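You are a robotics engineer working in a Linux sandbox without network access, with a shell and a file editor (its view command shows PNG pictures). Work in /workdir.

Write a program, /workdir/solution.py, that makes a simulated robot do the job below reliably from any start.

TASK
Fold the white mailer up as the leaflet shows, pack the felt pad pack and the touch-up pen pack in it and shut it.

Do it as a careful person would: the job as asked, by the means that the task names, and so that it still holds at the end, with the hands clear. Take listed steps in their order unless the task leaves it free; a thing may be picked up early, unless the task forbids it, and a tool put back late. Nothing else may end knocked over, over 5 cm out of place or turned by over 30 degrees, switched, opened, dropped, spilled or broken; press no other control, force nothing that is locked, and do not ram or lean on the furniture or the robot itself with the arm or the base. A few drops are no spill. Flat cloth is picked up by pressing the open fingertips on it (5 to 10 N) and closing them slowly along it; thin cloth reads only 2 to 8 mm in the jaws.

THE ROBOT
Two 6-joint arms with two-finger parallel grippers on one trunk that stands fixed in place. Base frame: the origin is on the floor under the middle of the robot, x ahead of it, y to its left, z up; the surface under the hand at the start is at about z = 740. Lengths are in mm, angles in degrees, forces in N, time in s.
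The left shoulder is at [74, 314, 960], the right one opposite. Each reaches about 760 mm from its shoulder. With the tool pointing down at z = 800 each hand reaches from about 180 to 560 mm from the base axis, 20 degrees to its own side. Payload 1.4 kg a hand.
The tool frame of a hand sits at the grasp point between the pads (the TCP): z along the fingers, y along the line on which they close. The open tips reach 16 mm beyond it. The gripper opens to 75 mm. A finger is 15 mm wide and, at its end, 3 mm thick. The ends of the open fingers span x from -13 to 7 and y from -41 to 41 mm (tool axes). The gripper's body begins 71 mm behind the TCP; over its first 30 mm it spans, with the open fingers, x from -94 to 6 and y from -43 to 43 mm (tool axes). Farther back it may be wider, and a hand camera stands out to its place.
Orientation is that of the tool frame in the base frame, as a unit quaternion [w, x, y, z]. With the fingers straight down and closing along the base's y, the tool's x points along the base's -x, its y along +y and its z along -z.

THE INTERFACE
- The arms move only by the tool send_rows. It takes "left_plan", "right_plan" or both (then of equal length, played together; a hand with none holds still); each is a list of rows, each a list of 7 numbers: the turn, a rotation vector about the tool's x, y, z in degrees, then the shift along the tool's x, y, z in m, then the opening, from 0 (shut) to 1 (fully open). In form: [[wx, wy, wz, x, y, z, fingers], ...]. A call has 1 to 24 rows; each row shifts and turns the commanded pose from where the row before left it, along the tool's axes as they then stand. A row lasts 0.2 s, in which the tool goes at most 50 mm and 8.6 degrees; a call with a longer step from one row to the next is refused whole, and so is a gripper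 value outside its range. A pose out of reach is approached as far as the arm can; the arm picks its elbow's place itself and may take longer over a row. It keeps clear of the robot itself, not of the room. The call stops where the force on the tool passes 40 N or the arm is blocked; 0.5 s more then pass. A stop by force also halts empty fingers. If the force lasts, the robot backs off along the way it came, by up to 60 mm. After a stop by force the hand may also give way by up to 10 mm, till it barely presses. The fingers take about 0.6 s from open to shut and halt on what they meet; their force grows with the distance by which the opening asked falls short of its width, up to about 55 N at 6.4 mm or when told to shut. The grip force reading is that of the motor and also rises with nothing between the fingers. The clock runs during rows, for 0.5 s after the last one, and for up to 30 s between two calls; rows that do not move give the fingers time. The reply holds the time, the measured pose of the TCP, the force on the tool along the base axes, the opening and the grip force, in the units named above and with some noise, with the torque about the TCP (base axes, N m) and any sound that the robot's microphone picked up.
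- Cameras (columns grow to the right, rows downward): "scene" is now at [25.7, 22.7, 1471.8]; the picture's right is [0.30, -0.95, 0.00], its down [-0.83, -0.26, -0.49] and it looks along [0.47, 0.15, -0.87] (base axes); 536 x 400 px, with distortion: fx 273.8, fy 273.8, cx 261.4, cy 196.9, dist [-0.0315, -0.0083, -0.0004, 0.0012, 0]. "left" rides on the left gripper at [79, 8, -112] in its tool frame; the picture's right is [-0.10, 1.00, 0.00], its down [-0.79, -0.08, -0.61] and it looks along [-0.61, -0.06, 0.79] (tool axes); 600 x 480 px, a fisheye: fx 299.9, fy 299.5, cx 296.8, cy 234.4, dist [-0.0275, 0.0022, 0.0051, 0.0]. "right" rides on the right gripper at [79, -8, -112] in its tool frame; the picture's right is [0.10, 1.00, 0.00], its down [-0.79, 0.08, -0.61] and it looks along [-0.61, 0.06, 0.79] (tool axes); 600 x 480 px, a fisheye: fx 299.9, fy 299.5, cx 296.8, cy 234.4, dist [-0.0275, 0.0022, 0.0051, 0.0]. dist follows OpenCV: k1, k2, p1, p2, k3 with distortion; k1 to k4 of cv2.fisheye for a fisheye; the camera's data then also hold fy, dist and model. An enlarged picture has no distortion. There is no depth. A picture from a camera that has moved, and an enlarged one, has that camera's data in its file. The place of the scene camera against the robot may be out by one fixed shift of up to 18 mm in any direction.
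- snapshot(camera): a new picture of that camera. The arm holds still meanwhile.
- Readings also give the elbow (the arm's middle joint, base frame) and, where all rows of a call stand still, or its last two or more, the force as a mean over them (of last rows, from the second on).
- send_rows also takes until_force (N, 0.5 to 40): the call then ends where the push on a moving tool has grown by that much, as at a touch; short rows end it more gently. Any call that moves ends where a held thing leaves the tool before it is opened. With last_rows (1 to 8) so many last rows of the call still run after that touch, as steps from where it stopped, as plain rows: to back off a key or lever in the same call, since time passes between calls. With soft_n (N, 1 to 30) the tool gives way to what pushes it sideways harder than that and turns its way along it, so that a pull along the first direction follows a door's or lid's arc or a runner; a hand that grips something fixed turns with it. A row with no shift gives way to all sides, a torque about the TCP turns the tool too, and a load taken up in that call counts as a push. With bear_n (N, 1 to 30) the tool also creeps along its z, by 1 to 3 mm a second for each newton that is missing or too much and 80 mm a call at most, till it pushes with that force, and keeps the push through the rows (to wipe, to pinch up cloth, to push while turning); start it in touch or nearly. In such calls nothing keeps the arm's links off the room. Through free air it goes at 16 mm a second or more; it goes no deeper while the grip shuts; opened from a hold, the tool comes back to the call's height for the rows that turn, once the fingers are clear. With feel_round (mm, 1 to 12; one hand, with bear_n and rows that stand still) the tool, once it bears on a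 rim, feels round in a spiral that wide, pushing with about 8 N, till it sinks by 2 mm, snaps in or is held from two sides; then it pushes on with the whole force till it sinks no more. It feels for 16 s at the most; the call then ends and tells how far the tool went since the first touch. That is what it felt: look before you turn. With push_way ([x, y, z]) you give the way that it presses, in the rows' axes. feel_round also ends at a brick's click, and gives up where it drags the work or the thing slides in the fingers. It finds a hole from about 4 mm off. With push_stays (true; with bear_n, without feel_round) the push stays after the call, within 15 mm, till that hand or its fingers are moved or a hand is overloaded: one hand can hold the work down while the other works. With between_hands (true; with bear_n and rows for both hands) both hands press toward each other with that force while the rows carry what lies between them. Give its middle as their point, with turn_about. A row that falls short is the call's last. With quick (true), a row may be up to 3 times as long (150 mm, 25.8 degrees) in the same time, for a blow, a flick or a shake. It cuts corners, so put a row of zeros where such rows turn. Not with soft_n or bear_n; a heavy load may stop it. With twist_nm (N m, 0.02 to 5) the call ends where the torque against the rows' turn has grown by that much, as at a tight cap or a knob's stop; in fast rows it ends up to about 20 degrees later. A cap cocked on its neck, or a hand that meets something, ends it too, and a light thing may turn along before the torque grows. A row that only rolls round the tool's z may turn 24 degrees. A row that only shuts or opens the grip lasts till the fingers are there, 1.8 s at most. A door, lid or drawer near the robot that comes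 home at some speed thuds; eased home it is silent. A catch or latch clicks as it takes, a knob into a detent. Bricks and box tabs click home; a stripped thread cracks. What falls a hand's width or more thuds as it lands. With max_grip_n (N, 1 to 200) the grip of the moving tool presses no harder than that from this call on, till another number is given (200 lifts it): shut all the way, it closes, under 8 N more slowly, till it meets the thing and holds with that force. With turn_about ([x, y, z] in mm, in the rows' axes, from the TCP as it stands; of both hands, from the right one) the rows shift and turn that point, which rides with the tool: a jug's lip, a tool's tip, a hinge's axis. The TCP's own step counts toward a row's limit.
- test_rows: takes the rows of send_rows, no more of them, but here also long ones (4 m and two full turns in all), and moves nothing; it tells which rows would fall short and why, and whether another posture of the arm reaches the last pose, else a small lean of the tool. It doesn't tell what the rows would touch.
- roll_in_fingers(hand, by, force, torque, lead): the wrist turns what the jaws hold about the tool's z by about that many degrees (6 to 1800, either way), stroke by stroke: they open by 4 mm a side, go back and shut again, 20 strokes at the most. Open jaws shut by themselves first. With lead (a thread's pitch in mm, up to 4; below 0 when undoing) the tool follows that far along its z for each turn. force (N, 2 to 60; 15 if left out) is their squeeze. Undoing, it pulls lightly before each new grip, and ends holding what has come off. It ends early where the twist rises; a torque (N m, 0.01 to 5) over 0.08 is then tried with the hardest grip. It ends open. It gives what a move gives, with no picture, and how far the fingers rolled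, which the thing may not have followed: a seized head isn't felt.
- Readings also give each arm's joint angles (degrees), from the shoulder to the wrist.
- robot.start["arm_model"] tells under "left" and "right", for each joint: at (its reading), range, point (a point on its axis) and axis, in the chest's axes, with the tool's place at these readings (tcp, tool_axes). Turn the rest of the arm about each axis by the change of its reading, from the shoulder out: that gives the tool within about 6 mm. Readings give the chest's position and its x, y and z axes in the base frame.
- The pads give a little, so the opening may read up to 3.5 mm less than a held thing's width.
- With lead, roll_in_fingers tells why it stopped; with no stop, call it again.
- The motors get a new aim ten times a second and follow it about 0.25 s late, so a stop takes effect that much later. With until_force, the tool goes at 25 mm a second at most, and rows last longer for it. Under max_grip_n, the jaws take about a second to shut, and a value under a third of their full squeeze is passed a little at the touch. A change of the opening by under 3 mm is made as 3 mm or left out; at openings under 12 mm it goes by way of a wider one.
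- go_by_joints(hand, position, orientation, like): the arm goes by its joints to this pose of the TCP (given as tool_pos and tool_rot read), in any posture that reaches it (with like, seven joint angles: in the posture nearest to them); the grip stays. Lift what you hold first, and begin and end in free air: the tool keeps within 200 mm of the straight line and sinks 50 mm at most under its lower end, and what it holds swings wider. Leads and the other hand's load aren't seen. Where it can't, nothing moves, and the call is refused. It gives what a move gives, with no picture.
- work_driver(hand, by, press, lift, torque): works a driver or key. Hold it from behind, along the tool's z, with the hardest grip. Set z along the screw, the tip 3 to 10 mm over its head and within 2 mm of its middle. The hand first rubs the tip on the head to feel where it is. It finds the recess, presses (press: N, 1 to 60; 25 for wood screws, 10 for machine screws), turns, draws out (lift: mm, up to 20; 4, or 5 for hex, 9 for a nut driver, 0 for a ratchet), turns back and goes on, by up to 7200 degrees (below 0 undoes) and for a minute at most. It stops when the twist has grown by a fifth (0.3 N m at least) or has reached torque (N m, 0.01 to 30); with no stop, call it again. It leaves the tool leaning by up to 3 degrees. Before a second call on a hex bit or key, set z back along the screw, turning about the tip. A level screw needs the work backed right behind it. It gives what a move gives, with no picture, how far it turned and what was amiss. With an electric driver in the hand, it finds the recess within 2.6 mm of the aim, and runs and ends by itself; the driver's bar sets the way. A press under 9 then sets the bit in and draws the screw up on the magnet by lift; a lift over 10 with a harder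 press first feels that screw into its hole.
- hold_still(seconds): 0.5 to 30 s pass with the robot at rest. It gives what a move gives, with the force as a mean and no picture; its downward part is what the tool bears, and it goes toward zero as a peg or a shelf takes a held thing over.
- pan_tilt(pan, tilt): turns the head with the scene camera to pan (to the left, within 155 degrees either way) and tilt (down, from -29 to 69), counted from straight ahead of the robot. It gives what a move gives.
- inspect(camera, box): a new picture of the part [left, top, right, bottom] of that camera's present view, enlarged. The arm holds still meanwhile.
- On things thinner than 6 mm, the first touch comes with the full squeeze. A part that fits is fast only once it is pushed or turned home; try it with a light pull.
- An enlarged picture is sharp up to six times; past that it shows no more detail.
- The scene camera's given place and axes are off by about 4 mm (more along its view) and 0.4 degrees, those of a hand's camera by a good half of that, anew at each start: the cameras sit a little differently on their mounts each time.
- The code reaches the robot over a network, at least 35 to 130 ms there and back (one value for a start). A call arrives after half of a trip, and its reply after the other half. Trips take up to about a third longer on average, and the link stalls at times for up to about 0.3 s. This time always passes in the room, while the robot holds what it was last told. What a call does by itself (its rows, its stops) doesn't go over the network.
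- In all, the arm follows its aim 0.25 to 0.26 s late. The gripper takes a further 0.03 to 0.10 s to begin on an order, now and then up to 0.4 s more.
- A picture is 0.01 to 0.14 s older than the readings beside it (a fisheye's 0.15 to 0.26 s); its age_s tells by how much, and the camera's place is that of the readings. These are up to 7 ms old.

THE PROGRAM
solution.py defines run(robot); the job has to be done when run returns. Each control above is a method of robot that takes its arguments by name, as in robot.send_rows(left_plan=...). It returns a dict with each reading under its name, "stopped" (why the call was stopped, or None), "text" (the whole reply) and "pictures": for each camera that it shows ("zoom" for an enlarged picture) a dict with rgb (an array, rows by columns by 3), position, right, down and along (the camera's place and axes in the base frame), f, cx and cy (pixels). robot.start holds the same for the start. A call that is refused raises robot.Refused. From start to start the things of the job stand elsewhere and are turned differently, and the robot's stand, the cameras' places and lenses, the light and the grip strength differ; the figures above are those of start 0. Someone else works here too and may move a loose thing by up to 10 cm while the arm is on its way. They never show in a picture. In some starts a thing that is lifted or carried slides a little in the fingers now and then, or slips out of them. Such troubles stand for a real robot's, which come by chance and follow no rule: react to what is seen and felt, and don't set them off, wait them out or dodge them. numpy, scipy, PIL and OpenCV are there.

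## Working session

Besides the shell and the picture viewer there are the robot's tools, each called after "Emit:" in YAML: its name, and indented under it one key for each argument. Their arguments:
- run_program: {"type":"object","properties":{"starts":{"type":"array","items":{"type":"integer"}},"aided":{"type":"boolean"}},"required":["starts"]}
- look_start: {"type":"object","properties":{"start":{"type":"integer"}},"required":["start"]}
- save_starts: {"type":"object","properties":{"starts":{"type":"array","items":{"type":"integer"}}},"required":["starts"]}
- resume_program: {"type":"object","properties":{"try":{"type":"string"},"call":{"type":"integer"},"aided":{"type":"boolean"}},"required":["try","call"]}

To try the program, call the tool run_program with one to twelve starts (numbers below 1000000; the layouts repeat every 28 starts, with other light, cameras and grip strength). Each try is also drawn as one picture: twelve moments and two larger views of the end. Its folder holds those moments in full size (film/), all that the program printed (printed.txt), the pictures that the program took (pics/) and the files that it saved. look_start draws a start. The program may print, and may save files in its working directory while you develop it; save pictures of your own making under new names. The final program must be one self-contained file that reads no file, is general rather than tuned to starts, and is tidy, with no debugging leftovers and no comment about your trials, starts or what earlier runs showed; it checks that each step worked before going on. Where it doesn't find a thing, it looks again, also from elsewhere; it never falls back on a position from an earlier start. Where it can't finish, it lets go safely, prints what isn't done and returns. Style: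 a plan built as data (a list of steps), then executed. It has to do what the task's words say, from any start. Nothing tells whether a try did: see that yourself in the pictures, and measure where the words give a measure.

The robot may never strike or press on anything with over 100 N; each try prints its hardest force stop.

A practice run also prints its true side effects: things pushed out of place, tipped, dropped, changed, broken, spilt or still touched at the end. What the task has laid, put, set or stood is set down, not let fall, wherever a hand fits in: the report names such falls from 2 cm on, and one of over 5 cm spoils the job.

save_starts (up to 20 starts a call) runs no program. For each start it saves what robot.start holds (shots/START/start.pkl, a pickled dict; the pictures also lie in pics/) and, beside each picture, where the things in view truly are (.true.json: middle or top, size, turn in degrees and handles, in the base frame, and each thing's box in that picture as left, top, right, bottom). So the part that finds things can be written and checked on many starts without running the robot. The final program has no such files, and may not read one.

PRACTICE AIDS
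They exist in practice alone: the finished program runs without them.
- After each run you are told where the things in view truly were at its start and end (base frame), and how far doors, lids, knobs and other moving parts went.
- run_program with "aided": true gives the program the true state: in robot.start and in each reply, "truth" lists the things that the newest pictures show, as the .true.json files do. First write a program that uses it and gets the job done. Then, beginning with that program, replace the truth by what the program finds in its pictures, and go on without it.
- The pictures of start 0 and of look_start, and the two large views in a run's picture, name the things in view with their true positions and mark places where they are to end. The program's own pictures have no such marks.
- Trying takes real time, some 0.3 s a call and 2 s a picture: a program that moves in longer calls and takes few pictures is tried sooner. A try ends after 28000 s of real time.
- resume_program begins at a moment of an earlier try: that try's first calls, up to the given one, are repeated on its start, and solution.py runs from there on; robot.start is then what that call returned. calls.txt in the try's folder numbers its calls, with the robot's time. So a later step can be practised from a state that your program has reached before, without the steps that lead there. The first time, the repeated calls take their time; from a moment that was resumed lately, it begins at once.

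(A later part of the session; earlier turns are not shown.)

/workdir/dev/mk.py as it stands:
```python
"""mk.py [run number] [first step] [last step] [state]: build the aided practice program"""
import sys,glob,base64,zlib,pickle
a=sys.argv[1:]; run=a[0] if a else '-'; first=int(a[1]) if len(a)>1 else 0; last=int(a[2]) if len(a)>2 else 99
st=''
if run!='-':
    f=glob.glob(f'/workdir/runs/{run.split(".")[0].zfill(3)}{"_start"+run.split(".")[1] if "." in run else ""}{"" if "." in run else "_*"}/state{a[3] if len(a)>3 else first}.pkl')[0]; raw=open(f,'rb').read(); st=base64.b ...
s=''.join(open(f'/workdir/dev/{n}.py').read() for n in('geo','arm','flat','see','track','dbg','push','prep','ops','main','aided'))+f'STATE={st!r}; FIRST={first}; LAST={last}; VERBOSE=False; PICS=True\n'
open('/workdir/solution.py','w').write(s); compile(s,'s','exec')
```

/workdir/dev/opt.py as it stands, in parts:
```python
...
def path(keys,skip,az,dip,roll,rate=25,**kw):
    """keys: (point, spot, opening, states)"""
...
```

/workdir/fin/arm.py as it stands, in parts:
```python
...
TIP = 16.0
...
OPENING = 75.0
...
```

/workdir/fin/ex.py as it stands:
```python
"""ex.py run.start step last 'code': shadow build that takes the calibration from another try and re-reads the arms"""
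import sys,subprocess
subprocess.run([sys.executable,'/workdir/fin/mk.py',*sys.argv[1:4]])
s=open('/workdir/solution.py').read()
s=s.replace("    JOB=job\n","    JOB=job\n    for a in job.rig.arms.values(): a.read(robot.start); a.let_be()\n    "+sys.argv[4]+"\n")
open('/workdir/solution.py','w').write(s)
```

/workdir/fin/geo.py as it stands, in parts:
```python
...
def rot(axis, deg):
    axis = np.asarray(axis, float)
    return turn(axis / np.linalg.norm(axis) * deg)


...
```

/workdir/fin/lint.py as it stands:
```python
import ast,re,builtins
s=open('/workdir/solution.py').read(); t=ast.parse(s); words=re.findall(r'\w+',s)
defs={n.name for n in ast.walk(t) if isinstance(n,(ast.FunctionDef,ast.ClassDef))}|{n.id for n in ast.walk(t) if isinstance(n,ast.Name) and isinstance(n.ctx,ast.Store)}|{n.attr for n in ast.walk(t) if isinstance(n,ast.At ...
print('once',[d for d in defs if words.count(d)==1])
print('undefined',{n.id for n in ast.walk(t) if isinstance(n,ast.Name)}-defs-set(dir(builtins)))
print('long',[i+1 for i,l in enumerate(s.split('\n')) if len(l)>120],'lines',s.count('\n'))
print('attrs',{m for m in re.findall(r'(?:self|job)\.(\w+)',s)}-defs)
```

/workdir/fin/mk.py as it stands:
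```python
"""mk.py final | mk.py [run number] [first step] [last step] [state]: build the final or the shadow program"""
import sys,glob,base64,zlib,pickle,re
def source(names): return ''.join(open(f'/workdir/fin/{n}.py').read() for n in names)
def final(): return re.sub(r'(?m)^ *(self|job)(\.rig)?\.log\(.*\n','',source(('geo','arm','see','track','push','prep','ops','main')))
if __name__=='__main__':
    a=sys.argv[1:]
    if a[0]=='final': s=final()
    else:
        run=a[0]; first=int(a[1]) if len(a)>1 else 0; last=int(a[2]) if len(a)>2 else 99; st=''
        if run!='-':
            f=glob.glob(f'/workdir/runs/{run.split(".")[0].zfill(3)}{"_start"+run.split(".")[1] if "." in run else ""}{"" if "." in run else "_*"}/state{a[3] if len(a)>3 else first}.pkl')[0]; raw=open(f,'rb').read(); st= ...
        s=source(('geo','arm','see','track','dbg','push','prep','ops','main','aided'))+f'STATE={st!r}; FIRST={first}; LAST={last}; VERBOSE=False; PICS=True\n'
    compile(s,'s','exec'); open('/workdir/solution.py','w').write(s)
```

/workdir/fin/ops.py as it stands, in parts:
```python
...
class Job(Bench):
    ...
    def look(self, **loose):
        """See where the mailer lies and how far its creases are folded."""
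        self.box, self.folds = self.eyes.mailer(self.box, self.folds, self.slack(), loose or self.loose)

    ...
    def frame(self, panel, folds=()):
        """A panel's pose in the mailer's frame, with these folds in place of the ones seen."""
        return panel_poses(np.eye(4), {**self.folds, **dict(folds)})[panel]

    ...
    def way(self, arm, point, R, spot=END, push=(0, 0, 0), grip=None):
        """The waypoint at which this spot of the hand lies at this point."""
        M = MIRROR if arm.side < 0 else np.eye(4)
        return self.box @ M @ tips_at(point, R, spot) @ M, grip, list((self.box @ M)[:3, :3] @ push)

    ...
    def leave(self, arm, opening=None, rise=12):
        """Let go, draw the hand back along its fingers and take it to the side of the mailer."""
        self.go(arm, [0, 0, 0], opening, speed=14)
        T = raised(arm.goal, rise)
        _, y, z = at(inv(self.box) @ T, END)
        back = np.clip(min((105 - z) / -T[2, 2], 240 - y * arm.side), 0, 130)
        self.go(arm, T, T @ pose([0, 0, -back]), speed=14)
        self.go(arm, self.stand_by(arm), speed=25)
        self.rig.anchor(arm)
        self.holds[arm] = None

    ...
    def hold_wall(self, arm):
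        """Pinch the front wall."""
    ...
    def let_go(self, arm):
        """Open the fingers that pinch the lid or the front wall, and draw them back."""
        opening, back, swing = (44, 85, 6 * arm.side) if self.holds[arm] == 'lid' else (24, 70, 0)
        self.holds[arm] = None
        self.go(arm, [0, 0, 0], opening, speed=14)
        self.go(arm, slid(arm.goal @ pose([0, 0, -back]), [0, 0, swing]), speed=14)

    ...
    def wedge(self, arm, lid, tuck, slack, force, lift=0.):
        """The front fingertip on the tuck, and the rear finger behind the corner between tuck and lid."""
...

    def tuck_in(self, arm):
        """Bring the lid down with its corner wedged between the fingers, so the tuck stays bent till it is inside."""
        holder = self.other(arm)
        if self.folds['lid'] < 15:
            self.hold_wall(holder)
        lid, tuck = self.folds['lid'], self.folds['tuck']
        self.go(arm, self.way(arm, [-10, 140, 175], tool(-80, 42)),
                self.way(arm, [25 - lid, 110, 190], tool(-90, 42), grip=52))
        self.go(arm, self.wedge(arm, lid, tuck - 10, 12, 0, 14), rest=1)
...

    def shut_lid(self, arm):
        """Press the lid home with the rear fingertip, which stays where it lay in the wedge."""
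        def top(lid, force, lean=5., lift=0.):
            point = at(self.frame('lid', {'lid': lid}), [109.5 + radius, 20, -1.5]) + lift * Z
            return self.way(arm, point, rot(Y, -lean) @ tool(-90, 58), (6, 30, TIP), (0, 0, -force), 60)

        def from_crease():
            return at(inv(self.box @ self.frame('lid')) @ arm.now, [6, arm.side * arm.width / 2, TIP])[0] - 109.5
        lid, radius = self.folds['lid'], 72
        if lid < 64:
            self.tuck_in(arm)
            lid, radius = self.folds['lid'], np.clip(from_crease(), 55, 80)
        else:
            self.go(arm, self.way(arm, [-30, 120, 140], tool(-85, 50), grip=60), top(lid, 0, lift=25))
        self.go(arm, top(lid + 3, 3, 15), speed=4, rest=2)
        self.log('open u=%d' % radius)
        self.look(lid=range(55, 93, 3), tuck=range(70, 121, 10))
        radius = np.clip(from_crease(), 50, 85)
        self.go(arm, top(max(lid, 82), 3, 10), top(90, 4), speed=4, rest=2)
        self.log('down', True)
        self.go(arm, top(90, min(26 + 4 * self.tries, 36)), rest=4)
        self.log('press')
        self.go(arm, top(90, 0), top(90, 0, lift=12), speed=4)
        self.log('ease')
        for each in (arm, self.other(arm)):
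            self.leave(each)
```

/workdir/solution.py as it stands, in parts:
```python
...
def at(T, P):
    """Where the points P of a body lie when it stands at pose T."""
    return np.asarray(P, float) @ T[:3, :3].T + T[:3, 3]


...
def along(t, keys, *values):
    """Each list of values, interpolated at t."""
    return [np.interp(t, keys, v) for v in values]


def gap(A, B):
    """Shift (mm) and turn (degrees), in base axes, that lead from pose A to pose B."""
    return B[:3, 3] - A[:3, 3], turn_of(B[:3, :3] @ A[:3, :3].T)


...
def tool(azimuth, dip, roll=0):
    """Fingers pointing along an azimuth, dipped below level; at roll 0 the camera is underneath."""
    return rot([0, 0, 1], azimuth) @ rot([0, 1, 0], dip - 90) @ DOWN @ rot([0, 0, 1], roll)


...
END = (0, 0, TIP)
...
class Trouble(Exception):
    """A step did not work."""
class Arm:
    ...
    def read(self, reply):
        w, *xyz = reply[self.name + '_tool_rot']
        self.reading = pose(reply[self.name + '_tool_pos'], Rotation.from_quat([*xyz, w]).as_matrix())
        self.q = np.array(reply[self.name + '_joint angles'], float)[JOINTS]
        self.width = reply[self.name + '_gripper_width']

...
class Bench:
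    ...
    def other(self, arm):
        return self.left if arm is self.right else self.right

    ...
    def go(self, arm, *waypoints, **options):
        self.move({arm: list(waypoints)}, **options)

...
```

Emit:
resume_program:
  try: "123_start66"
  call: 548
  aided: true

```text
start 66: the program ran to its end; ended at 1421 s after 62 calls; force stops 0; side effects: none; picture: runs/129_start66/film.png
truly, at the start (base frame, mm): white mailer middle [428.0, 120.0, 741.0], turned 158.0 degrees; felt pad pack middle [365.0, -318.0, 748.0], turned -48.0 degrees; white mailer inside top [426.0, 116.0, 743.0], turned 158.0 degrees; touch-up pen pack middle [378.0, 398.0, 748.0], turned 151.0 degrees; white mailer right front ear middle [354.0, 236.0, 741.0], turned to -0.0 degrees (shut 90.0, open 0.0); white mailer right outer wall middle [315.0, 167.0, 741.0], turned to -0.0 degrees (shut 90.0, open 0.0); white mailer right lid wing middle [272.0, 12.0, 741.0], turned to 0.0 degrees (shut 90.0, open 0.0); white mailer right wall top middle [285.0, 179.0, 741.0], turned to -0.0 degrees (shut 90.0, open 0.0); white mailer right inner wall middle [256.0, 191.0, 741.0], turned to -0.0 degrees (shut 90.0, open 0.0); white mailer tuck flap middle [339.0, -97.0, 741.0], turned to -0.0 degrees (shut 90.0, open 0.0); white mailer lid middle [367.0, -27.0, 741.0], turned to -0.0 degrees (shut 90.0, open 0.0); white mailer front wall middle [459.0, 194.0, 741.0], turned to 0.0 degrees (shut 90.0, open 0.0); white mailer right back ear middle [294.0, 90.0, 741.0], turned to 0.0 degrees (shut 90.0, open 0.0); white mailer back wall middle [397.0, 45.0, 741.0], turned to -0.0 degrees (shut 90.0, open 0.0); white mailer left lid wing middle [462.0, -67.0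, 741.0], turned to 0.0 degrees (shut 90.0, open 0.0); white mailer left back ear middle [502.0, 4.0, 741.0], turned to 0.0 degrees (shut 90.0, open 0.0)
truly, at the end (base frame, mm): white mailer middle [519.0, 202.0, 741.0], turned -104.0 degrees; felt pad pack middle [535.0, 165.0, 751.0], turned 75.0 degrees; touch-up pen pack middle [499.0, 201.0, 751.0], turned 76.0 degrees; white mailer left wall top middle [541.0, 290.0, 800.0], turned to 79.8 degrees (shut 90.0, open 0.0); white mailer left lid wing middle [539.0, 278.0, 823.0], turned to 99.7 degrees (shut 90.0, open 0.0); white mailer left outer wall middle [541.0, 293.0, 771.0], turned to 89.6 degrees (shut 90.0, open 0.0); white mailer left inner wall middle [540.0, 286.0, 773.0], turned to 99.4 degrees (shut 90.0, open 0.0); white mailer tuck flap middle [481.0, 211.0, 862.0], turned to 75.1 degrees (shut 90.0, open 0.0); white mailer lid middle [536.0, 198.0, 837.0], turned to 40.9 degrees (shut 90.0, open 0.0); white mailer front wall middle [470.0, 214.0, 770.0], turned to 90.5 degrees (shut 90.0, open 0.0); mailer leaflet middle [649.0, -320.0, 873.0], turned -90.0 degrees; white mailer back wall middle [569.0, 190.0, 771.0], turned to 91.2 degrees (shut 90.0, open 0.0); white mailer right lid wing middle [501.0, 123.0, 823.0], turned to 92.6 degrees (shut 90.0, open 0.0); white mailer right wall top middle [498.0, 115.0, 800.0], turned to 81.4 degrees (shut 90.0, open 0.0); white mailer right outer wall middle [497.0, 111.0, 771.0], turned to 89.6 degrees (shut 90.0, open 0.0); white mailer right inner wall middle [499.0, 118.0, 772.0], turned to 97.8 degrees (shut 90.0, open 0.0)
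truly, parts that move: white mailer right front ear turns from 90 (shut) to 0 (open) degrees: -0 at the start, -0 to 89.5 on the way, 89.5 at the end; white mailer right outer wall turns from 90 (shut) to 0 (open) degrees: -0 at the start, -0 to 89.6 on the way, 89.6 at the end; white mailer right lid wing turns from 90 (shut) to 0 (open) degrees: 0 at the start, 0 to 93 on the way, 92.6 at the end; white mailer right wall top turns from 90 (shut) to 0 (open) degrees: -0 at the start, -0 to 81.4 on the way, 81.4 at the end; white mailer right inner wall turns from 90 (shut) to 0 (open) degrees: -0 at the start, -0 to 97.9 on the way, 97.8 at the end; white mailer tuck flap turns from 90 (shut) to 0 (open) degrees: -0 at the start, -0 to 105.1 on the way, 75.1 at the end; white mailer lid turns from 90 (shut) to 0 (open) degrees: -0 at the start, -0 to 69.2 on the way, 40.9 at the end; white mailer front wall turns from 90 (shut) to 0 (open) degrees: 0 at the start, 0 to 90.6 on the way, 90.5 at the end
shut the lid: the lid does not follow the fingers
again 29
shut the lid: the lid does not follow the fingers
again 29
shut the lid: the lid does not follow the fingers
again 29
shut the lid: the lid does not follow the fingers
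again 29
shut the lid: the lid does not follow the fingers
again 29
shut the lid: the left arm does not reach [534. 334. 942.]
NOT DONE 29 shut the lid
end call 560 looks off: 5 back=91 front=90 lid=41 rfe=90 lbe=89 ro=90 rbe=89 lw=100 rw=93 tuck=75 rt=81 lo=90 lfe=90 lt=80 li=99 ri=98
```

```bash
cd /workdir; cat $(ls runs/*/log.txt | tail -1) | cut -c1-170
```

```text
== shut the lid try 0 (29) call 499
  500 wedge: front=91 lfe=90 li=99 lo=90 lt=80 lw=100 lid=49 rfe=90 ri=98 ro=90 rt=81 rw=93 tuck=95 @480,28,741 y-5 t0 | l[-18  15 106]w38
  501 lid 67 lag -1.4: lid=69 tuck=85 @483,28,741 | l[-26  15  79]w37
  502 look [485.2  36.5] -5.6 q0.82 tuck=93 lid=37 OFF [-2.1 -1.9 -0.8] lid=69
  503 lid 62 lag -1.4: back=91 lid=66 tuck=82 @495,26,741 y-7 | l[-24  16  82]w41
  504 look [498.7  36.5] -7.7 q0.85 lid=37 tuck=100 OFF [-1.1 -0.3 -0.4] lid=66 lid=66
  505 trouble the lid does not follow the fingers: lid=67 | l[-38  14  82]w41
  513 look [489.9  89.3] -7.6 q0.78 lid=42 tuck=76
== shut the lid try 1 (29) call 513
  516 wedge: lid=50 tuck=84 @500,75,741 y-9 | l[-18  16 107]w38
  517 lid 64 lag -0.6: front=90 lid=68 tuck=78 @502,74,741 y-10 | l[-25  16  82]w38
  518 look [498.7  85.2] -10.2 q0.77 lid=34 tuck=93 OFF [-7.7  0.7 -0.4] lid=68 lid=68
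  519 trouble the lid does not follow the fingers:  | l[-35  17  82]w38
  523 look [497.1 115.5] -8.1 q0.78 lid=43 tuck=69
== shut the lid try 2 (29) call 523
  526 wedge: lid=51 tuck=83 @508,101,741 y-11 | l[-18  17 107]w38
  527 lid 65 lag -0.9: lid=68 tuck=77 @509,101,741 | l[-24  16  81]w38
  528 look [508.4 111.5] -11.0 q0.77 lid=35 tuck=93 OFF [-5.8 -0.1  0.3] lid=68 lid=68
  529 trouble the lid does not follow the fingers:  | l[-37  17  81]w38
  533 look [503.7 153.2] -10.4 q0.79 lid=44 tuck=72
== shut the lid try 3 (29) call 533
  536 wedge: lid=51 tuck=82 @513,138,741 y-13 | l[-19  16 106]w38
  537 lid 65 lag -0.6: lid=69 tuck=76 @515,138,741 | l[-25  16  81]w38
  539 look [519.2 147.4] -13.7 q0.85 lid=70 tuck=94
  540 trouble the lid does not follow the fingers:  | l[-42  16  81]w38
  544 look [514.3 185.5] -12.4 q0.82 tuck=69 lid=44
== shut the lid try 4 (29) call 544
  547 wedge: lid=52 tuck=82 @525,171,741 y-15 | l[-19  16 106]w39
  548 lid 66 lag -0.1: lid=68 tuck=76 @526,171,741 | l[-24  15  81]w39
  550 look [530.6 180.4] -14.9 q0.80 lid=36 tuck=95 OFF [-1.  -0.7 -0. ] lid=68 lid=68
  551 trouble the lid does not follow the fingers: lid=69 tuck=75 | l[-42  15  81]w39
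  555 look [523.8 211.4] -13.9 q0.82 lid=44 tuck=69
== shut the lid try 5 (29) call 555
  556 trouble the left arm does not reach [534. 334. 942.]: lid=41 @519,202,741 y-14 | l[-42 202 131]w39
  560 look [523.6 211.3] -13.9 q0.82 lid=44 tuck=70
```

```bash
cd /workdir
python - <<'E'
import re
s=open('/workdir/fin/ops.py').read()
a=s.index("    def tuck_in(self, arm):"); b=s.index("    def shut_lid(self, arm):")
s=s[:a]+'''    def wedge_corner(self, arm):
        """Close the fingers over the lid's corner. That takes an upright lid, so one that leans is pushed back."""
        if self.folds['lid'] < 50:
            self.hold_wall(self.other(arm))
        lid, tuck = self.folds['lid'], self.folds['tuck']
        self.go(arm, self.way(arm, [-10, 140, 175], tool(-80, 42)),
                self.way(arm, [25 - lid, 110, 190], tool(-90, 42), grip=52))
        self.go(arm, self.wedge(arm, lid, tuck - 10, 12, 0, 14), rest=1)
        if lid > 12:
            self.go(arm, self.wedge(arm, lid, tuck, 18, 0),
                    *[self.wedge(arm, a, 100, 22, 0) for a in np.linspace(lid - 5, -10, 6)], speed=6, rest=1)
            self.log('upright')
            lid, tuck = 0, 105
        self.go(arm, *[self.wedge(arm, lid, a, *along(a, [85, 115], [12, 2], [1, 2]))
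                       for a in np.linspace(tuck - 10, 115, 5)], speed=5, rest=1)
        self.log('wedge')
        self.folds['lid'] = lid

    def tuck_in(self, arm):
        """Bring the lid down with its corner wedged between the fingers, so the tuck stays bent till it is inside."""
        self.wedge_corner(arm)
        holder, before, aim = self.other(arm), self.box, self.folds['lid']
        for _ in range(6):
            aims = np.linspace(aim, min(aim + 22, 73), 4)[1:]
            self.go(arm, *[self.wedge(arm, a, 115, 1, 2.5) for a in aims], speed=6, rest=1)
            lag = at(arm.now, END)[2] - at(arm.goal, END)[2]
            self.log('lid %d lag %.1f' % (aims[-1], lag))
            if self.holds[holder] and aims[-1] > 15:
                self.let_go(holder)
            self.look(lid=range(int(self.folds['lid']) - 12, int(aims[-1]) + 14, 3), tuck=range(95, 141, 9))
            aim = min(aims[-1], self.folds['lid'] + 4)
            if aims[-1] > 72 and aim > 64 and lag < 7:
                return
            if aims[-1] > 72 or np.linalg.norm(gap(self.box, before)[0]) > 50:
                break
        self.leave(arm, 62)
        raise Trouble('the tuck does not go into the tray')

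'''+s[b:]
s=s.replace('''        back = np.clip(min((105 - z) / -T[2, 2], 240 - y * arm.side), 0, 130)
''','''        clear = 150 if self.folds['lid'] > 15 else 105
        back = np.clip(min((clear - z) / -T[2, 2], 240 - y * arm.side), 0, 130)
''')
open('/workdir/fin/ops.py','w').write(s)
E
python fin/ex.py 125.66 29 30 'job.left.astray=True; job.rig.anchor(job.left); job.box=on_table(474.7,39.1,-3.4); job.step=29; job.folds.update(lid=71,tuck=114); job.holds[job.right]=None; job.loose=PLAN[29].loose; job.leave(job.left,62); job.log("left"); job.recover()'; sed -i 's/PICS=True/PICS=False/' solution.py
```

```text
125_start66 call 498
```

Emit:
resume_program:
  try: "123_start66"
  call: 548
  aided: true

```text
start 66: the program ran to its end; ended at 1709 s after 167 calls; force stops 0; side effects: none; picture: runs/130_start66/film.png
truly, at the start (base frame, mm): white mailer middle [428.0, 120.0, 741.0], turned 158.0 degrees; felt pad pack middle [365.0, -318.0, 748.0], turned -48.0 degrees; white mailer inside top [426.0, 116.0, 743.0], turned 158.0 degrees; touch-up pen pack middle [378.0, 398.0, 748.0], turned 151.0 degrees; white mailer right front ear middle [354.0, 236.0, 741.0], turned to -0.0 degrees (shut 90.0, open 0.0); white mailer right outer wall middle [315.0, 167.0, 741.0], turned to -0.0 degrees (shut 90.0, open 0.0); white mailer right lid wing middle [272.0, 12.0, 741.0], turned to 0.0 degrees (shut 90.0, open 0.0); white mailer right wall top middle [285.0, 179.0, 741.0], turned to -0.0 degrees (shut 90.0, open 0.0); white mailer right inner wall middle [256.0, 191.0, 741.0], turned to -0.0 degrees (shut 90.0, open 0.0); white mailer tuck flap middle [339.0, -97.0, 741.0], turned to -0.0 degrees (shut 90.0, open 0.0); white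 mailer lid middle [367.0, -27.0, 741.0], turned to -0.0 degrees (shut 90.0, open 0.0); white mailer front wall middle [459.0, 194.0, 741.0], turned to 0.0 degrees (shut 90.0, open 0.0); white mailer right back ear middle [294.0, 90.0, 741.0], turned to 0.0 degrees (shut 90.0, open 0.0); white mailer back wall middle [397.0, 45.0, 741.0], turned to -0.0 degrees (shut 90.0, open 0.0); white mailer left lid wing middle [462.0, -67.0, 741.0], turned to 0.0 degrees (shut 90.0, open 0.0); white mailer left back ear middle [502.0, 4.0, 741.0], turned to 0.0 degrees (shut 90.0, open 0.0)
truly, at the end (base frame, mm): white mailer middle [586.0, 14.0, 741.0], turned -106.0 degrees; felt pad pack middle [599.0, -29.0, 751.0], turned 73.0 degrees; touch-up pen pack middle [564.0, 8.0, 751.0], turned 76.0 degrees; white mailer left wall top middle [610.0, 101.0, 800.0], turned to 79.8 degrees (shut 90.0, open 0.0); white mailer right wall top middle [562.0, -73.0, 800.0], turned to 81.5 degrees (shut 90.0, open 0.0); white mailer left lid wing middle [605.0, 90.0, 811.0], turned to 99.9 degrees (shut 90.0, open 0.0); white mailer right lid wing middle [561.0, -63.0, 811.0], turned to 92.9 degrees (shut 90.0, open 0.0); white mailer right front ear middle [534.0, -65.0, 769.0], turned to 89.5 degrees (shut 90.0, open 0.0); white mailer left outer wall middle [611.0, 104.0, 771.0], turned to 89.6 degrees (shut 90.0, open 0.0); white mailer right outer wall middle [561.0, -76.0, 771.0], turned to 89.6 degrees (shut 90.0, open 0.0); white mailer left inner wall middle [609.0, 97.0, 773.0], turned to 99.4 degrees (shut 90.0, open 0.0); white mailer right inner wall middle [563.0, -69.0, 772.0], turned to 97.7 degrees (shut 90.0, open 0.0); mailer leaflet middle [649.0, -320.0, 873.0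], turned -90.0 degrees; white mailer tuck flap middle [532.0, 29.0, 850.0], turned to 50.1 degrees (shut 90.0, open 0.0); white mailer lid middle [595.0, 11.0, 828.0], turned to 53.7 degrees (shut 90.0, open 0.0); white mailer front wall middle [537.0, 28.0, 770.0], turned to 90.7 degrees (shut 90.0, open 0.0)
truly, parts that move: white mailer right front ear turns from 90 (shut) to 0 (open) degrees: -0 at the start, -0 to 89.5 on the way, 89.5 at the end; white mailer right outer wall turns from 90 (shut) to 0 (open) degrees: -0 at the start, -0 to 89.6 on the way, 89.6 at the end; white mailer right lid wing turns from 90 (shut) to 0 (open) degrees: 0 at the start, 0 to 94.5 on the way, 92.9 at the end; white mailer right wall top turns from 90 (shut) to 0 (open) degrees: -0 at the start, -0 to 81.5 on the way, 81.5 at the end; white mailer right inner wall turns from 90 (shut) to 0 (open) degrees: -0 at the start, -0 to 97.9 on the way, 97.7 at the end; white mailer tuck flap turns from 90 (shut) to 0 (open) degrees: -0 at the start, -0 to 105 on the way, 50.1 at the end; white mailer lid turns from 90 (shut) to 0 (open) degrees: -0 at the start, -0 to 87.3 on the way, 53.7 at the end; white mailer front wall turns from 90 (shut) to 0 (open) degrees: 0 at the start, 0 to 91.3 on the way, 90.7 at the end
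again 29
shut the lid: the tuck does not go into the tray
again 29
again 29
again 29
again 29
NOT DONE 29 shut the lid
end call 665 looks off: 19 back=91 front=91 lid=54 rfe=90 lbe=89 ro=90 rbe=89 lw=100 rw=93 tuck=50 rt=82 lo=90 lfe=90 lt=80 li=99 ri=98
```

```bash
cd /workdir; cat $(ls runs/*/log.txt | tail -1) | cut -c1-170
```

```text
  502 left: back=91 front=90 lfe=90 lo=90 lt=80 lw=100 lid=35 rfe=90 ri=98 ro=90 rt=81 rw=93 tuck=75 @465,32,741 y0 t0 | l[-59 230 131]w62
  507 look [469.8  42.3] 0.1 q0.74 tuck=95 lid=39
== shut the lid try 0 (29) call 507
  509 hold: li=99 lid=34 @465,40,742 | r[-52 -49  51]w2
  510 look [471.3  51.4] 0.3 q0.82 lid=41 tuck=53
  514 upright: back=89 lid=27 @466,40,741 | l[ 62  16 164]w64
  515 wedge: lid=28 | l[ 35  17 144]w42
  516 lid 22 lag 4.4: back=90 lid=38 tuck=73 @465,40,741 | l[ 15  17 138]w38
  519 look [466.7  54.8] 4.7 q0.77 lid=36 tuck=102 OFF [-0.2 -0.6 -0.3] tuck=72 tuck=72
  520 lid 44 lag 0.5: back=91 lid=62 rfe=89 tuck=72 @456,46,741 y6 | l[-13  16 108]w38
  521 look [460.7  55.4] 5.8 q0.87 lid=59 tuck=89
  522 lid 66 lag 0.3: lid=81 rfe=90 @450,46,741 y7 | l[-22  16  81]w38
  523 look [449.9  54.1] 8.4 q0.79 lid=67 tuck=96 OFF [-4.6 -2.5  1.9] lid=81 lid=81
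  524 lid 73 lag 2.4: lid=83 tuck=65 @440,46,741 y11 | l[-24  16  78]w35
  525 look [435.3  52.8] 13.0 q0.78 tuck=93 lid=70 OFF [-9.8 -3.5  2.3] tuck=65 lid=83 tuck=65
  526 open u=55: front=91 lid=85 tuck=58 @416,37,742 y13 t1 | l[-21  13  76]w60
  527 look [414.3  46.1] 12.3 q0.83 tuck=65 lid=86 OFF [-6.5 -1.9 -0.3] 
  528 down: lid=86 tuck=47 @410,33,742 y14 t0 | l[-6 11 70]w60
  529 press: lid=87 tuck=32 @410,33,741 | l[-11  18  59]w59
  530 ease: lid=84 tuck=56 @390,32,741 y16 | l[-24  13  74]w60
  537 look [380.8  49.6] 17.5 q0.80 tuck=55 lid=57
== shut the lid try 1 (29) call 537
  541 upright: lid=53 tuck=70 @395,41,741 y14 | l[ 64  16 165]w66
  542 wedge:  | l[ 35  19 146]w42
  543 lid 22 lag -5.8:  | l[  1  20 128]w39
  545 look [395.3  49.6] 9.6 q0.73 lid=28 tuck=95 OFF [-4.4 -2.6 -3.9] lid=53 tuck=70 lid=53 tuck=70
  546 lid 44 lag -3.6: lid=65 @404,43,741 y13 | l[-18  19 104]w39
  547 look [405.1  50.6] 11.0 q0.77 lid=30 tuck=96 OFF [-3.7 -3.3 -2. ] lid=65 tuck=70 lid=65 tuck=70
  548 lid 56 lag -2.5: lid=72 @412,43,741 | l[-24  19  90]w39
  549 look [409.3  50. ] 13.4 q0.80 lid=30 tuck=91 OFF [-7.8 -4.1  0.9] lid=72 lid=72
  550 lid 55 lag -2.8: lid=71 @418,42,741 y12 | l[-23  19  90]w39
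  551 look [417.6  49.9] 10.8 q0.78 lid=31 tuck=115 OFF [-5.  -3.1 -1.2] lid=71 tuck=70 lid=71 tuck=70
  552 lid 56 lag -4.3: @428,43,741 y10 | l[-24  19  87]w39
  553 look [427.3  50.3] 7.4 q0.75 lid=31 tuck=95 OFF [-5.  -3.5 -2.5] lid=71 tuck=70 lid=71 tuck=70
  554 lid 56 lag -3.0: lid=69 @439,44,741 y8 | l[-24  19  88]w39
  556 look [436.9  52. ] 3.9 q0.73 lid=30 tuck=94 OFF [-6.9 -3.  -3.9] lid=69 lid=69
  560 trouble the tuck does not go into the tray: lid=53 @441,44,741 | l[-59 232 131]w62
  561 look [445.5  54.2] 8.0 q0.83 lid=56 tuck=62
== shut the lid try 2 (29) call 561
  565 upright: tuck=71 @459,43,741 y5 | l[ 63  15 165]w66
  566 wedge:  | l[ 35  19 146]w41
  567 lid 22 lag -6.0:  | l[  1  20 127]w38
  568 look [462.5  52.7] 3.7 q0.77 lid=36 tuck=97 OFF [-0.8 -1.1 -0.8] lid=53 tuck=71 lid=53 tuck=71
  569 lid 44 lag -3.1: lid=65 @468,42,741 y3 | l[-19  19 105]w38
  571 look [473.4  51.3] 1.5 q0.80 lid=58 tuck=88
  572 lid 66 lag -2.7: lid=76 @480,41,741 y1 | l[-28  19  78]w38
  573 look [483.9  50.3] 0.4 q0.84 lid=70 tuck=92
  574 lid 73 lag -3.4: @490,39,741 y-1 | l[-31  18  73]w35
  575 look [494.1  48.4] -1.5 q0.85 tuck=92 lid=72
  576 open u=78: front=90 lid=73 @488,39,741 | l[-54  18  75]w60
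  577 look [492.   49.1] -1.2 q0.81 tuck=88 lid=77
  578 down: front=91 lid=85 tuck=55 | l[-55  18  62]w60
  579 press: lid=87 tuck=31 | l[-61  24  49]w60
  580 ease: lid=79 rt=82 tuck=54 | l[-54  16  73]w60
  587 look [488.6  51. ] 0.1 q0.81 tuck=58 lid=57
== shut the lid try 3 (29) call 587
  591 upright: lid=53 tuck=68 @502,38,741 y-4 | l[ 62  17 165]w65
  592 wedge:  | l[ 35  18 146]w41
  593 lid 22 lag -4.7:  | l[  0  21 129]w38
  595 look [505.7  46.8] -5.0 q0.77 lid=38 tuck=96 OFF [-1.  -1.3 -0.9] lid=53 tuck=68 lid=53 tuck=68
  596 lid 44 lag -3.8: lid=66 @511,36,741 y-5 | l[-19  18 104]w38
  598 look [515.5  45.7] -6.0 q0.82 lid=58 tuck=91 OFF [-0.2 -0.4 -0.4] lid=66 lid=66
  599 lid 66 lag -2.6: lid=78 @519,33,741 y-7 | l[-28  18  79]w38
  600 look [522.3  43.1] -7.0 q0.84 lid=73 tuck=91
  601 lid 73 lag -3.4: @526,31,741 y-8 | l[-33  19  73]w35
  602 look [528.9  41.1] -8.3 q0.86 tuck=86 lid=77
  603 open u=76: lid=77 @523,32,741 y-7 | l[-51  18  68]w60
  604 look [526.8  41.9] -7.6 q0.87 tuck=70 lid=82
  605 down: lid=85 tuck=56 | l[-51  18  62]w60
  606 press: lid=87 tuck=31 | l[-57  24  47]w60
  607 ease: lid=78 tuck=53 | l[-49  17  73]w60
  614 look [522.1  44.6] -6.0 q0.82 tuck=70 lid=57
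== shut the lid try 4 (29) call 614
  618 upright: lid=54 tuck=68 @536,29,741 y-9 | l[ 63  15 166]w63
  619 wedge:  | l[ 36  17 144]w43
  620 lid 22 lag -6.2:  | l[ -1  18 127]w39
  622 look [540.3  39.8] -10.1 q0.78 lid=39 tuck=110 OFF [-0.8  0.5 -0.9] lid=54 tuck=68 lid=54 tuck=68
  623 lid 44 lag -4.2: lid=66 @545,27,741 y-11 | l[-19  17 104]w36
  624 look [548.8  37.4] -11.3 q0.84 lid=61 tuck=93
  625 lid 66 lag -3.5: lid=77 @553,24,741 | l[-28  17  78]w39
  626 look [556.6  34.6] -11.5 q0.84 tuck=94 lid=69 OFF [-1.4  0.3 -0.3] tuck=68 lid=77 tuck=68
  627 lid 73 lag -3.0: @562,21,741 y-13 | l[-32  17  73]w34
  628 look [565.6  31.2] -13.4 q0.85 tuck=92 lid=73
  629 open u=79: lid=73 @560,22,741 y-12 | l[-55  17  75]w60
  630 look [563.9  32.4] -12.2 q0.86 tuck=71 lid=78
  631 down: lid=85 tuck=57 | l[-56  17  62]w60
  632 press: lid=87 tuck=28 | l[-63  23  47]w60
  633 ease: lid=79 tuck=52 | l[-54  16  72]w60
  640 look [557.5  37.1] -9.7 q0.81 tuck=62 lid=56
== shut the lid try 5 (29) call 640
  644 upright: lid=54 tuck=65 @571,20,741 y-14 | l[ 62  16 163]w66
  645 wedge:  | l[ 33  17 143]w42
  646 lid 22 lag -5.1:  | l[  1  17 128]w39
  647 look [574.2  30.8] -14.5 q0.76 lid=27 tuck=104 OFF [-1.1  0.3 -0.3] lid=54 tuck=65 lid=54 tuck=65
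  648 lid 44 lag -3.9: lid=67 @577,17,741 y-16 | l[-19  18 104]w39
  649 look [580.5  27.5] -16.3 q0.78 lid=24 tuck=141 OFF [-0.8  0.3 -0.2] lid=67 tuck=65 lid=67 tuck=65
  650 lid 50 lag -4.5: lid=72 @584,14,741 y-17 | l[-22  17  95]w39
  651 look [587.5  24. ] -17.9 q0.84 lid=66 tuck=92 OFF [-0.8 -0.1 -0.6] tuck=65 tuck=65
  652 lid 72 lag -2.9: lid=77 @593,9,741 y-19 | l[-32  16  73]w33
  653 look [595.7  19.6] -19.5 q0.82 tuck=94 lid=69 OFF [-1.5  0.6 -0.2] tuck=65 tuck=65
  654 open u=78: lid=70 @591,10,741 y-18 | l[-53  17  79]w60
  655 look [594.2  20.8] -18.2 q0.84 tuck=74 lid=75
  656 down: lid=85 tuck=56 | l[-56  17  62]w60
  657 press: lid=87 tuck=27 | l[-62  21  45]w60
  658 ease: lid=77 tuck=50 | l[-53  16  75]w60
  665 look [589.4  24.1] -16.1 q0.81 tuck=51 lid=57
```

```bash
cd /workdir; python - <<'E'
s=open('/workdir/fin/ops.py').read()
a=s.index("    def wedge_corner(self, arm):"); b=s.index("        for _ in range(6):\n            aims")
s=s[:a]+'''    def raise_lid(self, arm):
        """Push a lid that has been down back past upright, with the front finger hooked over the tuck's edge."""
        def edge(lid, lift=0.):
            R = rot(Y, -np.interp(lid, [0, 30], [0, 25]))
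            point = at(self.frame('tuck', {'lid': lid, 'tuck': 72}), [259.8, 20, 0]) - 18 * Z + lift * R[:, 2]
            return self.way(arm, point, R @ tool(-90, 48), (6, -OPENING / 2, TIP), grip=OPENING)
        lid = self.folds['lid']
        self.go(arm, self.way(arm, [-10, 140, 175], tool(-80, 42), grip=OPENING), edge(lid, 60))
        self.go(arm, *map(edge, np.linspace(lid, -38, 9)), speed=7, rest=5)
        self.log('raised', True)
        self.go(arm, *map(edge, np.linspace(-38, 24, 5)), edge(24, 60), speed=8)
        self.look()

    def tuck_in(self, arm):
        """Bring the lid down with its corner wedged between the fingers, so the tuck stays bent till it is inside.
        The wedge only takes while the lid stands upright."""
        holder = self.other(arm)
        self.hold_wall(holder)
        if self.folds['lid'] > 15:
            self.raise_lid(arm)
        aim, tuck, before = self.folds['lid'], self.folds['tuck'], self.box
        self.go(arm, self.way(arm, [-10, 140, 175], tool(-80, 42)),
                self.way(arm, [25 - aim, 110, 190], tool(-90, 42), grip=52))
        self.go(arm, self.wedge(arm, aim, tuck - 10, 12, 0, 14), rest=1)
        self.go(arm, *[self.wedge(arm, aim, a, *along(a, [85, 115], [12, 2], [1, 2]))
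                       for a in np.linspace(tuck - 10, 115, 5)], speed=5, rest=1)
        self.log('wedge')
'''+s[b:]
open('/workdir/fin/ops.py','w').write(s)
E
python fin/ex.py 125.66 29 30 'globals().update(TRIES=2); job.left.astray=True; job.rig.anchor(job.left); job.box=on_table(474.7,39.1,-3.4); job.step=29; job.folds.update(lid=71,tuck=114); job.holds[job.right]=None; job.loose=PLAN[29].loose; job.leave(job.left,62); job.log("left"); job.recover()'
```

```text
125_start66 call 498
```

Emit:
resume_program:
  try: "123_start66"
  call: 548
  aided: true

```text
start 66: the program ran to its end; ended at 1361 s after 45 calls; force stops 0; side effects: none; picture: runs/131_start66/film.png
truly, at the start (base frame, mm): white mailer middle [428.0, 120.0, 741.0], turned 158.0 degrees; felt pad pack middle [365.0, -318.0, 748.0], turned -48.0 degrees; white mailer inside top [426.0, 116.0, 743.0], turned 158.0 degrees; touch-up pen pack middle [378.0, 398.0, 748.0], turned 151.0 degrees; white mailer right front ear middle [354.0, 236.0, 741.0], turned to -0.0 degrees (shut 90.0, open 0.0); white mailer right outer wall middle [315.0, 167.0, 741.0], turned to -0.0 degrees (shut 90.0, open 0.0); white mailer right lid wing middle [272.0, 12.0, 741.0], turned to 0.0 degrees (shut 90.0, open 0.0); white mailer right wall top middle [285.0, 179.0, 741.0], turned to -0.0 degrees (shut 90.0, open 0.0); white mailer right inner wall middle [256.0, 191.0, 741.0], turned to -0.0 degrees (shut 90.0, open 0.0); white mailer tuck flap middle [339.0, -97.0, 741.0], turned to -0.0 degrees (shut 90.0, open 0.0); white mailer lid middle [367.0, -27.0, 741.0], turned to -0.0 degrees (shut 90.0, open 0.0); white mailer front wall middle [459.0, 194.0, 741.0], turned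 to 0.0 degrees (shut 90.0, open 0.0); white mailer right back ear middle [294.0, 90.0, 741.0], turned to 0.0 degrees (shut 90.0, open 0.0); white mailer back wall middle [397.0, 45.0, 741.0], turned to -0.0 degrees (shut 90.0, open 0.0); white mailer left lid wing middle [462.0, -67.0, 741.0], turned to 0.0 degrees (shut 90.0, open 0.0); white mailer left back ear middle [502.0, 4.0, 741.0], turned to 0.0 degrees (shut 90.0, open 0.0)
truly, at the end (base frame, mm): white mailer middle [469.0, 42.0, 741.0], turned -89.0 degrees; felt pad pack middle [494.0, 18.0, 751.0], turned 90.0 degrees; touch-up pen pack middle [454.0, 38.0, 751.0], turned 88.0 degrees; white mailer left wall top middle [468.0, 132.0, 800.0], turned to 79.8 degrees (shut 90.0, open 0.0); white mailer right wall top middle [470.0, -48.0, 800.0], turned to 81.4 degrees (shut 90.0, open 0.0); white mailer left front ear middle [439.0, 132.0, 769.0], turned to 89.5 degrees (shut 90.0, open 0.0); white mailer left outer wall middle [468.0, 136.0, 771.0], turned to 89.6 degrees (shut 90.0, open 0.0); white mailer right front ear middle [440.0, -48.0, 769.0], turned to 89.4 degrees (shut 90.0, open 0.0); white mailer left inner wall middle [468.0, 129.0, 773.0], turned to 99.4 degrees (shut 90.0, open 0.0); white mailer right outer wall middle [470.0, -51.0, 771.0], turned to 89.6 degrees (shut 90.0, open 0.0); white mailer left lid wing middle [469.0, 121.0, 776.0], turned to 99.9 degrees (shut 90.0, open 0.0); white mailer right inner wall middle [470.0, -44.0, 772.0], turned to 97.8 degrees (shut 90.0, open 0.0); white mailer right lid wing middle [471.0, -39.0, 776.0], turned to 93.0 degrees (shut 90.0, open 0.0); white mailer lid middle [469.0, 42.0, 797.0], turned to 91.5 degrees (shut 90.0, open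 0.0); white mailer front wall middle [417.0, 42.0, 770.0], turned to 89.3 degrees (shut 90.0, open 0.0); white mailer tuck flap middle [420.0, 42.0, 769.0], turned to 88.1 degrees (shut 90.0, open 0.0)
truly, parts that move: white mailer right front ear turns from 90 (shut) to 0 (open) degrees: -0 at the start, -0 to 89.5 on the way, 89.4 at the end; white mailer right outer wall turns from 90 (shut) to 0 (open) degrees: -0 at the start, -0 to 89.6 on the way, 89.6 at the end; white mailer right lid wing turns from 90 (shut) to 0 (open) degrees: 0 at the start, 0 to 94.3 on the way, 93 at the end; white mailer right wall top turns from 90 (shut) to 0 (open) degrees: -0 at the start, -0 to 81.4 on the way, 81.4 at the end; white mailer right inner wall turns from 90 (shut) to 0 (open) degrees: -0 at the start, -0 to 97.9 on the way, 97.8 at the end; white mailer tuck flap turns from 90 (shut) to 0 (open) degrees: -0 at the start, -0 to 116.2 on the way, 88.1 at the end; white mailer lid turns from 90 (shut) to 0 (open) degrees: -0 at the start, -29 to 91.5 on the way, 91.5 at the end; white mailer front wall turns from 90 (shut) to 0 (open) degrees: 0 at the start, 0 to 90.6 on the way, 89.3 at the end
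end call 543 looks off: 3 back=91 front=89 lid=92 rfe=89 lbe=89 ro=90 rbe=89 lw=100 rw=93 tuck=88 rt=81 lo=90 lfe=90 lt=80 li=99 ri=98
```

```bash
cd /workdir; cat $(ls runs/*/log.txt | tail -1) | cut -c1-150
```

```text
  502 left: back=91 front=90 lfe=90 lo=90 lt=80 lw=100 lid=35 rfe=90 ri=98 ro=90 rt=81 rw=93 tuck=75 @464,32,741 y0 t0 | l[-60 230 130]w62
  507 look [469.6  42.7] -0.9 q0.73 tuck=45 lid=44 OFF [ 0.5 -0.3 -0.4] tuck=75 lid=35 tuck=75
== shut the lid try 0 (29) call 507
  509 hold: li=99 lid=34 @465,40,742 y-1 | r[-52 -49  51]w2
  510 look [470.9  51.1] -1.0 q0.80 lid=43 tuck=43 OFF [0.8 0.6 0.2] lid=34 tuck=75 lid=34 tuck=75
  514 raised: back=88 lid=-29 tuck=64 @466,40,741 | l[117  14 164]w75
  517 look [470.2  51. ] -1.3 q0.89 lid=5 tuck=62
  520 wedge: back=90 lid=7 tuck=114 @465,40,741 | l[ 24  16 143]w41
  521 lid 27 lag -3.4: lid=27 tuck=116 | l[ -4  15 125]w38
  524 look [471.2  50.8] -0.6 q0.76 lid=28 tuck=109
  525 lid 49 lag 1.2: lid=44 tuck=115 @468,40,741 y0 | l[-17  14 102]w38
  526 look [472.3  50.3] -0.8 q0.80 lid=56 tuck=128 OFF [-0.7 -0.5 -0.3] lid=44 lid=44
  527 lid 71 lag 2.6: lid=66 tuck=116 @471,40,741 | l[-25  13  80]w33
  528 look [474.8  49.4] -0.4 q0.85 lid=70 tuck=119
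  529 lid 73 lag 0.4: lid=69 tuck=113 @472,40,741 | l[-28  15  76]w33
  530 look [475.6  48.9] -0.2 q0.86 tuck=120 lid=74
  531 open u=67: lid=70 tuck=104 @471,40,741 | l[-37  15  72]w60
  532 look [474.6  49.8] 0.2 q0.84 tuck=92 lid=75
  534 down: front=89 lid=88 tuck=92 @470,41,741 | l[-40  16  59]w60
  535 press: lid=92 rfe=89 tuck=88 @469,42,741 y1 | l[-44  21  51]w60
  536 ease:  | l[-41  15  72]w60
  543 look [473.   52.6] 0.5 q0.79 tuck=85 lid=94
```

```bash
cd /workdir
python - <<'E'
import sys; sys.path.insert(0,'/tmp'); from ef import sub
sub('ops','''        if lid < 64:
''','''        if lid < 70:
''')
E
python fin/ex.py 125.66 29 30 'globals().update(TRIES=3); job.left.astray=job.right.astray=True; job.rig.anchor(job.left); job.rig.anchor(job.right); job.box=on_table(470,39.1,-3.4); job.step=29; job.folds.update(lid=71,tuck=100); job.holds[job.right]=None; job.loose=PLAN[29].loose; job.look()'
```

```text
125_start66 call 498
```

Emit:
resume_program:
  try: "123_start66"
  call: 577
  aided: true

```text
start 66: the program ran to its end; ended at 1405 s after 40 calls; force stops 0; side effects: none; picture: runs/132_start66/film.png
truly, at the start (base frame, mm): white mailer middle [428.0, 120.0, 741.0], turned 158.0 degrees; felt pad pack middle [365.0, -318.0, 748.0], turned -48.0 degrees; white mailer inside top [426.0, 116.0, 743.0], turned 158.0 degrees; touch-up pen pack middle [378.0, 398.0, 748.0], turned 151.0 degrees; white mailer right front ear middle [354.0, 236.0, 741.0], turned to -0.0 degrees (shut 90.0, open 0.0); white mailer right outer wall middle [315.0, 167.0, 741.0], turned to -0.0 degrees (shut 90.0, open 0.0); white mailer right lid wing middle [272.0, 12.0, 741.0], turned to 0.0 degrees (shut 90.0, open 0.0); white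 mailer right wall top middle [285.0, 179.0, 741.0], turned to -0.0 degrees (shut 90.0, open 0.0); white mailer right inner wall middle [256.0, 191.0, 741.0], turned to -0.0 degrees (shut 90.0, open 0.0); white mailer tuck flap middle [339.0, -97.0, 741.0], turned to -0.0 degrees (shut 90.0, open 0.0); white mailer lid middle [367.0, -27.0, 741.0], turned to -0.0 degrees (shut 90.0, open 0.0); white mailer front wall middle [459.0, 194.0, 741.0], turned to 0.0 degrees (shut 90.0, open 0.0); white mailer right back ear middle [294.0, 90.0, 741.0], turned to 0.0 degrees (shut 90.0, open 0.0); white mailer back wall middle [397.0, 45.0, 741.0], turned to -0.0 degrees (shut 90.0, open 0.0); white mailer left lid wing middle [462.0, -67.0, 741.0], turned to 0.0 degrees (shut 90.0, open 0.0); white mailer left back ear middle [502.0, 4.0, 741.0], turned to 0.0 degrees (shut 90.0, open 0.0)
truly, at the end (base frame, mm): white mailer middle [491.0, 44.0, 741.0], turned -91.0 degrees; felt pad pack middle [516.0, 18.0, 751.0], turned 88.0 degrees; touch-up pen pack middle [477.0, 40.0, 751.0], turned 87.0 degrees; white mailer left wall top middle [492.0, 135.0, 800.0], turned to 79.8 degrees (shut 90.0, open 0.0); white mailer right wall top middle [490.0, -46.0, 800.0], turned to 82.2 degrees (shut 90.0, open 0.0); white mailer left front ear middle [463.0, 135.0, 769.0], turned to 89.5 degrees (shut 90.0, open 0.0); white mailer left outer wall middle [492.0, 138.0, 771.0], turned to 89.6 degrees (shut 90.0, open 0.0); white mailer right front ear middle [460.0, -45.0, 769.0], turned to 89.4 degrees (shut 90.0, open 0.0); white mailer left inner wall middle [492.0, 131.0, 773.0], turned to 99.4 degrees (shut 90.0, open 0.0); white mailer right outer wall middle [490.0, -49.0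, 771.0], turned to 89.6 degrees (shut 90.0, open 0.0); white mailer left lid wing middle [493.0, 123.0, 776.0], turned to 100.0 degrees (shut 90.0, open 0.0); white mailer right inner wall middle [490.0, -42.0, 772.0], turned to 97.0 degrees (shut 90.0, open 0.0); white mailer right lid wing middle [491.0, -37.0, 776.0], turned to 93.0 degrees (shut 90.0, open 0.0); mailer leaflet middle [649.0, -320.0, 873.0], turned -90.0 degrees; white mailer lid middle [491.0, 44.0, 797.0], turned to 91.5 degrees (shut 90.0, open 0.0); white mailer front wall middle [439.0, 45.0, 770.0], turned to 89.3 degrees (shut 90.0, open 0.0)
truly, parts that move: white mailer right front ear turns from 90 (shut) to 0 (open) degrees: -0 at the start, -0 to 89.5 on the way, 89.4 at the end; white mailer right outer wall turns from 90 (shut) to 0 (open) degrees: -0 at the start, -0 to 89.6 on the way, 89.6 at the end; white mailer right lid wing turns from 90 (shut) to 0 (open) degrees: 0 at the start, 0 to 93.1 on the way, 93 at the end; white mailer right wall top turns from 90 (shut) to 0 (open) degrees: -0 at the start, -0 to 82.2 on the way, 82.2 at the end; white mailer right inner wall turns from 90 (shut) to 0 (open) degrees: -0 at the start, -0 to 97.9 on the way, 97 at the end; white mailer tuck flap turns from 90 (shut) to 0 (open) degrees: -0 at the start, -0 to 112 on the way, 88.1 at the end; white mailer lid turns from 90 (shut) to 0 (open) degrees: -0 at the start, -31.9 to 91.5 on the way, 91.5 at the end; white mailer front wall turns from 90 (shut) to 0 (open) degrees: 0 at the start, 0 to 91.3 on the way, 89.3 at the end
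end call 538 looks off: 0 back=90 front=89 lid=92 rfe=89 lbe=89 ro=90 rbe=89 lw=100 rw=93 tuck=92 rt=82 lo=90 lfe=90 lt=80 li=99 ri=97
```

```bash
cd /workdir; cat $(ls runs/*/log.txt | tail -1) | cut -c1-150
```

```text
  502 look [481.2  44.1] -1.5 q0.82 tuck=66 lid=57
== shut the lid try 0 (29) call 502
  504 hold: back=90 front=91 li=99 lo=90 lt=80 lw=100 lid=51 ri=97 ro=90 rt=82 rw=93 tuck=60 @480,47,742 y-2 t0 | r[-50 -48  53]w2
  505 look [484.4  57.9] -2.5 q0.88 lid=55 tuck=48
  509 raised: back=89 lfe=90 lid=-32 rfe=89 tuck=66 @480,47,741 | l[120  16 165]w75
  512 look [483.9  57.5] -2.4 q0.88 lid=6 tuck=65
  515 wedge: back=90 front=90 lid=11 tuck=111 @479,47,741 | l[ 23  16 144]w41
  516 lid 27 lag -4.9: lid=32 tuck=112 | l[ -8  16 123]w38
  519 look [484.7  56.1] -2.0 q0.82 lid=32 tuck=103
  520 lid 49 lag -1.4: back=91 lid=50 tuck=109 @482,46,741 | l[-22  15  99]w38
  521 look [486.   55.5] -2.3 q0.84 lid=53 tuck=111
  522 lid 71 lag 2.7: lid=67 rfe=90 tuck=107 @490,43,741 | l[-24  13  80]w33
  523 look [493.8  52.8] -1.8 q0.86 lid=71 tuck=115
  524 lid 73 lag -1.7: lid=72 tuck=103 @494,43,741 y-1 | l[-30  15  74]w33
  525 look [497.1  52.3] -1.7 q0.85 tuck=119 lid=78
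  526 open u=71: lid=76 tuck=101 @493,43,741 | l[-44  16  67]w60
  527 look [496.2  52.7] -1.4 q0.84 tuck=120 lid=81
  529 down: front=89 lid=88 rfe=89 tuck=92 | l[-44  17  59]w60
  530 press: lid=92 tuck=88 @491,44,741 | l[-48  22  50]w60
  531 ease:  | l[-45  15  71]w60
  538 look [494.8  54.7] -1.1 q0.80 tuck=93 lid=95
```

```bash
cd /workdir; python fin/mk.py final; python fin/lint.py; cp solution.py old/final_e.py; wc -l solution.py
```

```text
once []
undefined set()
long [] lines 2037
attrs set()
2037 solution.py
```

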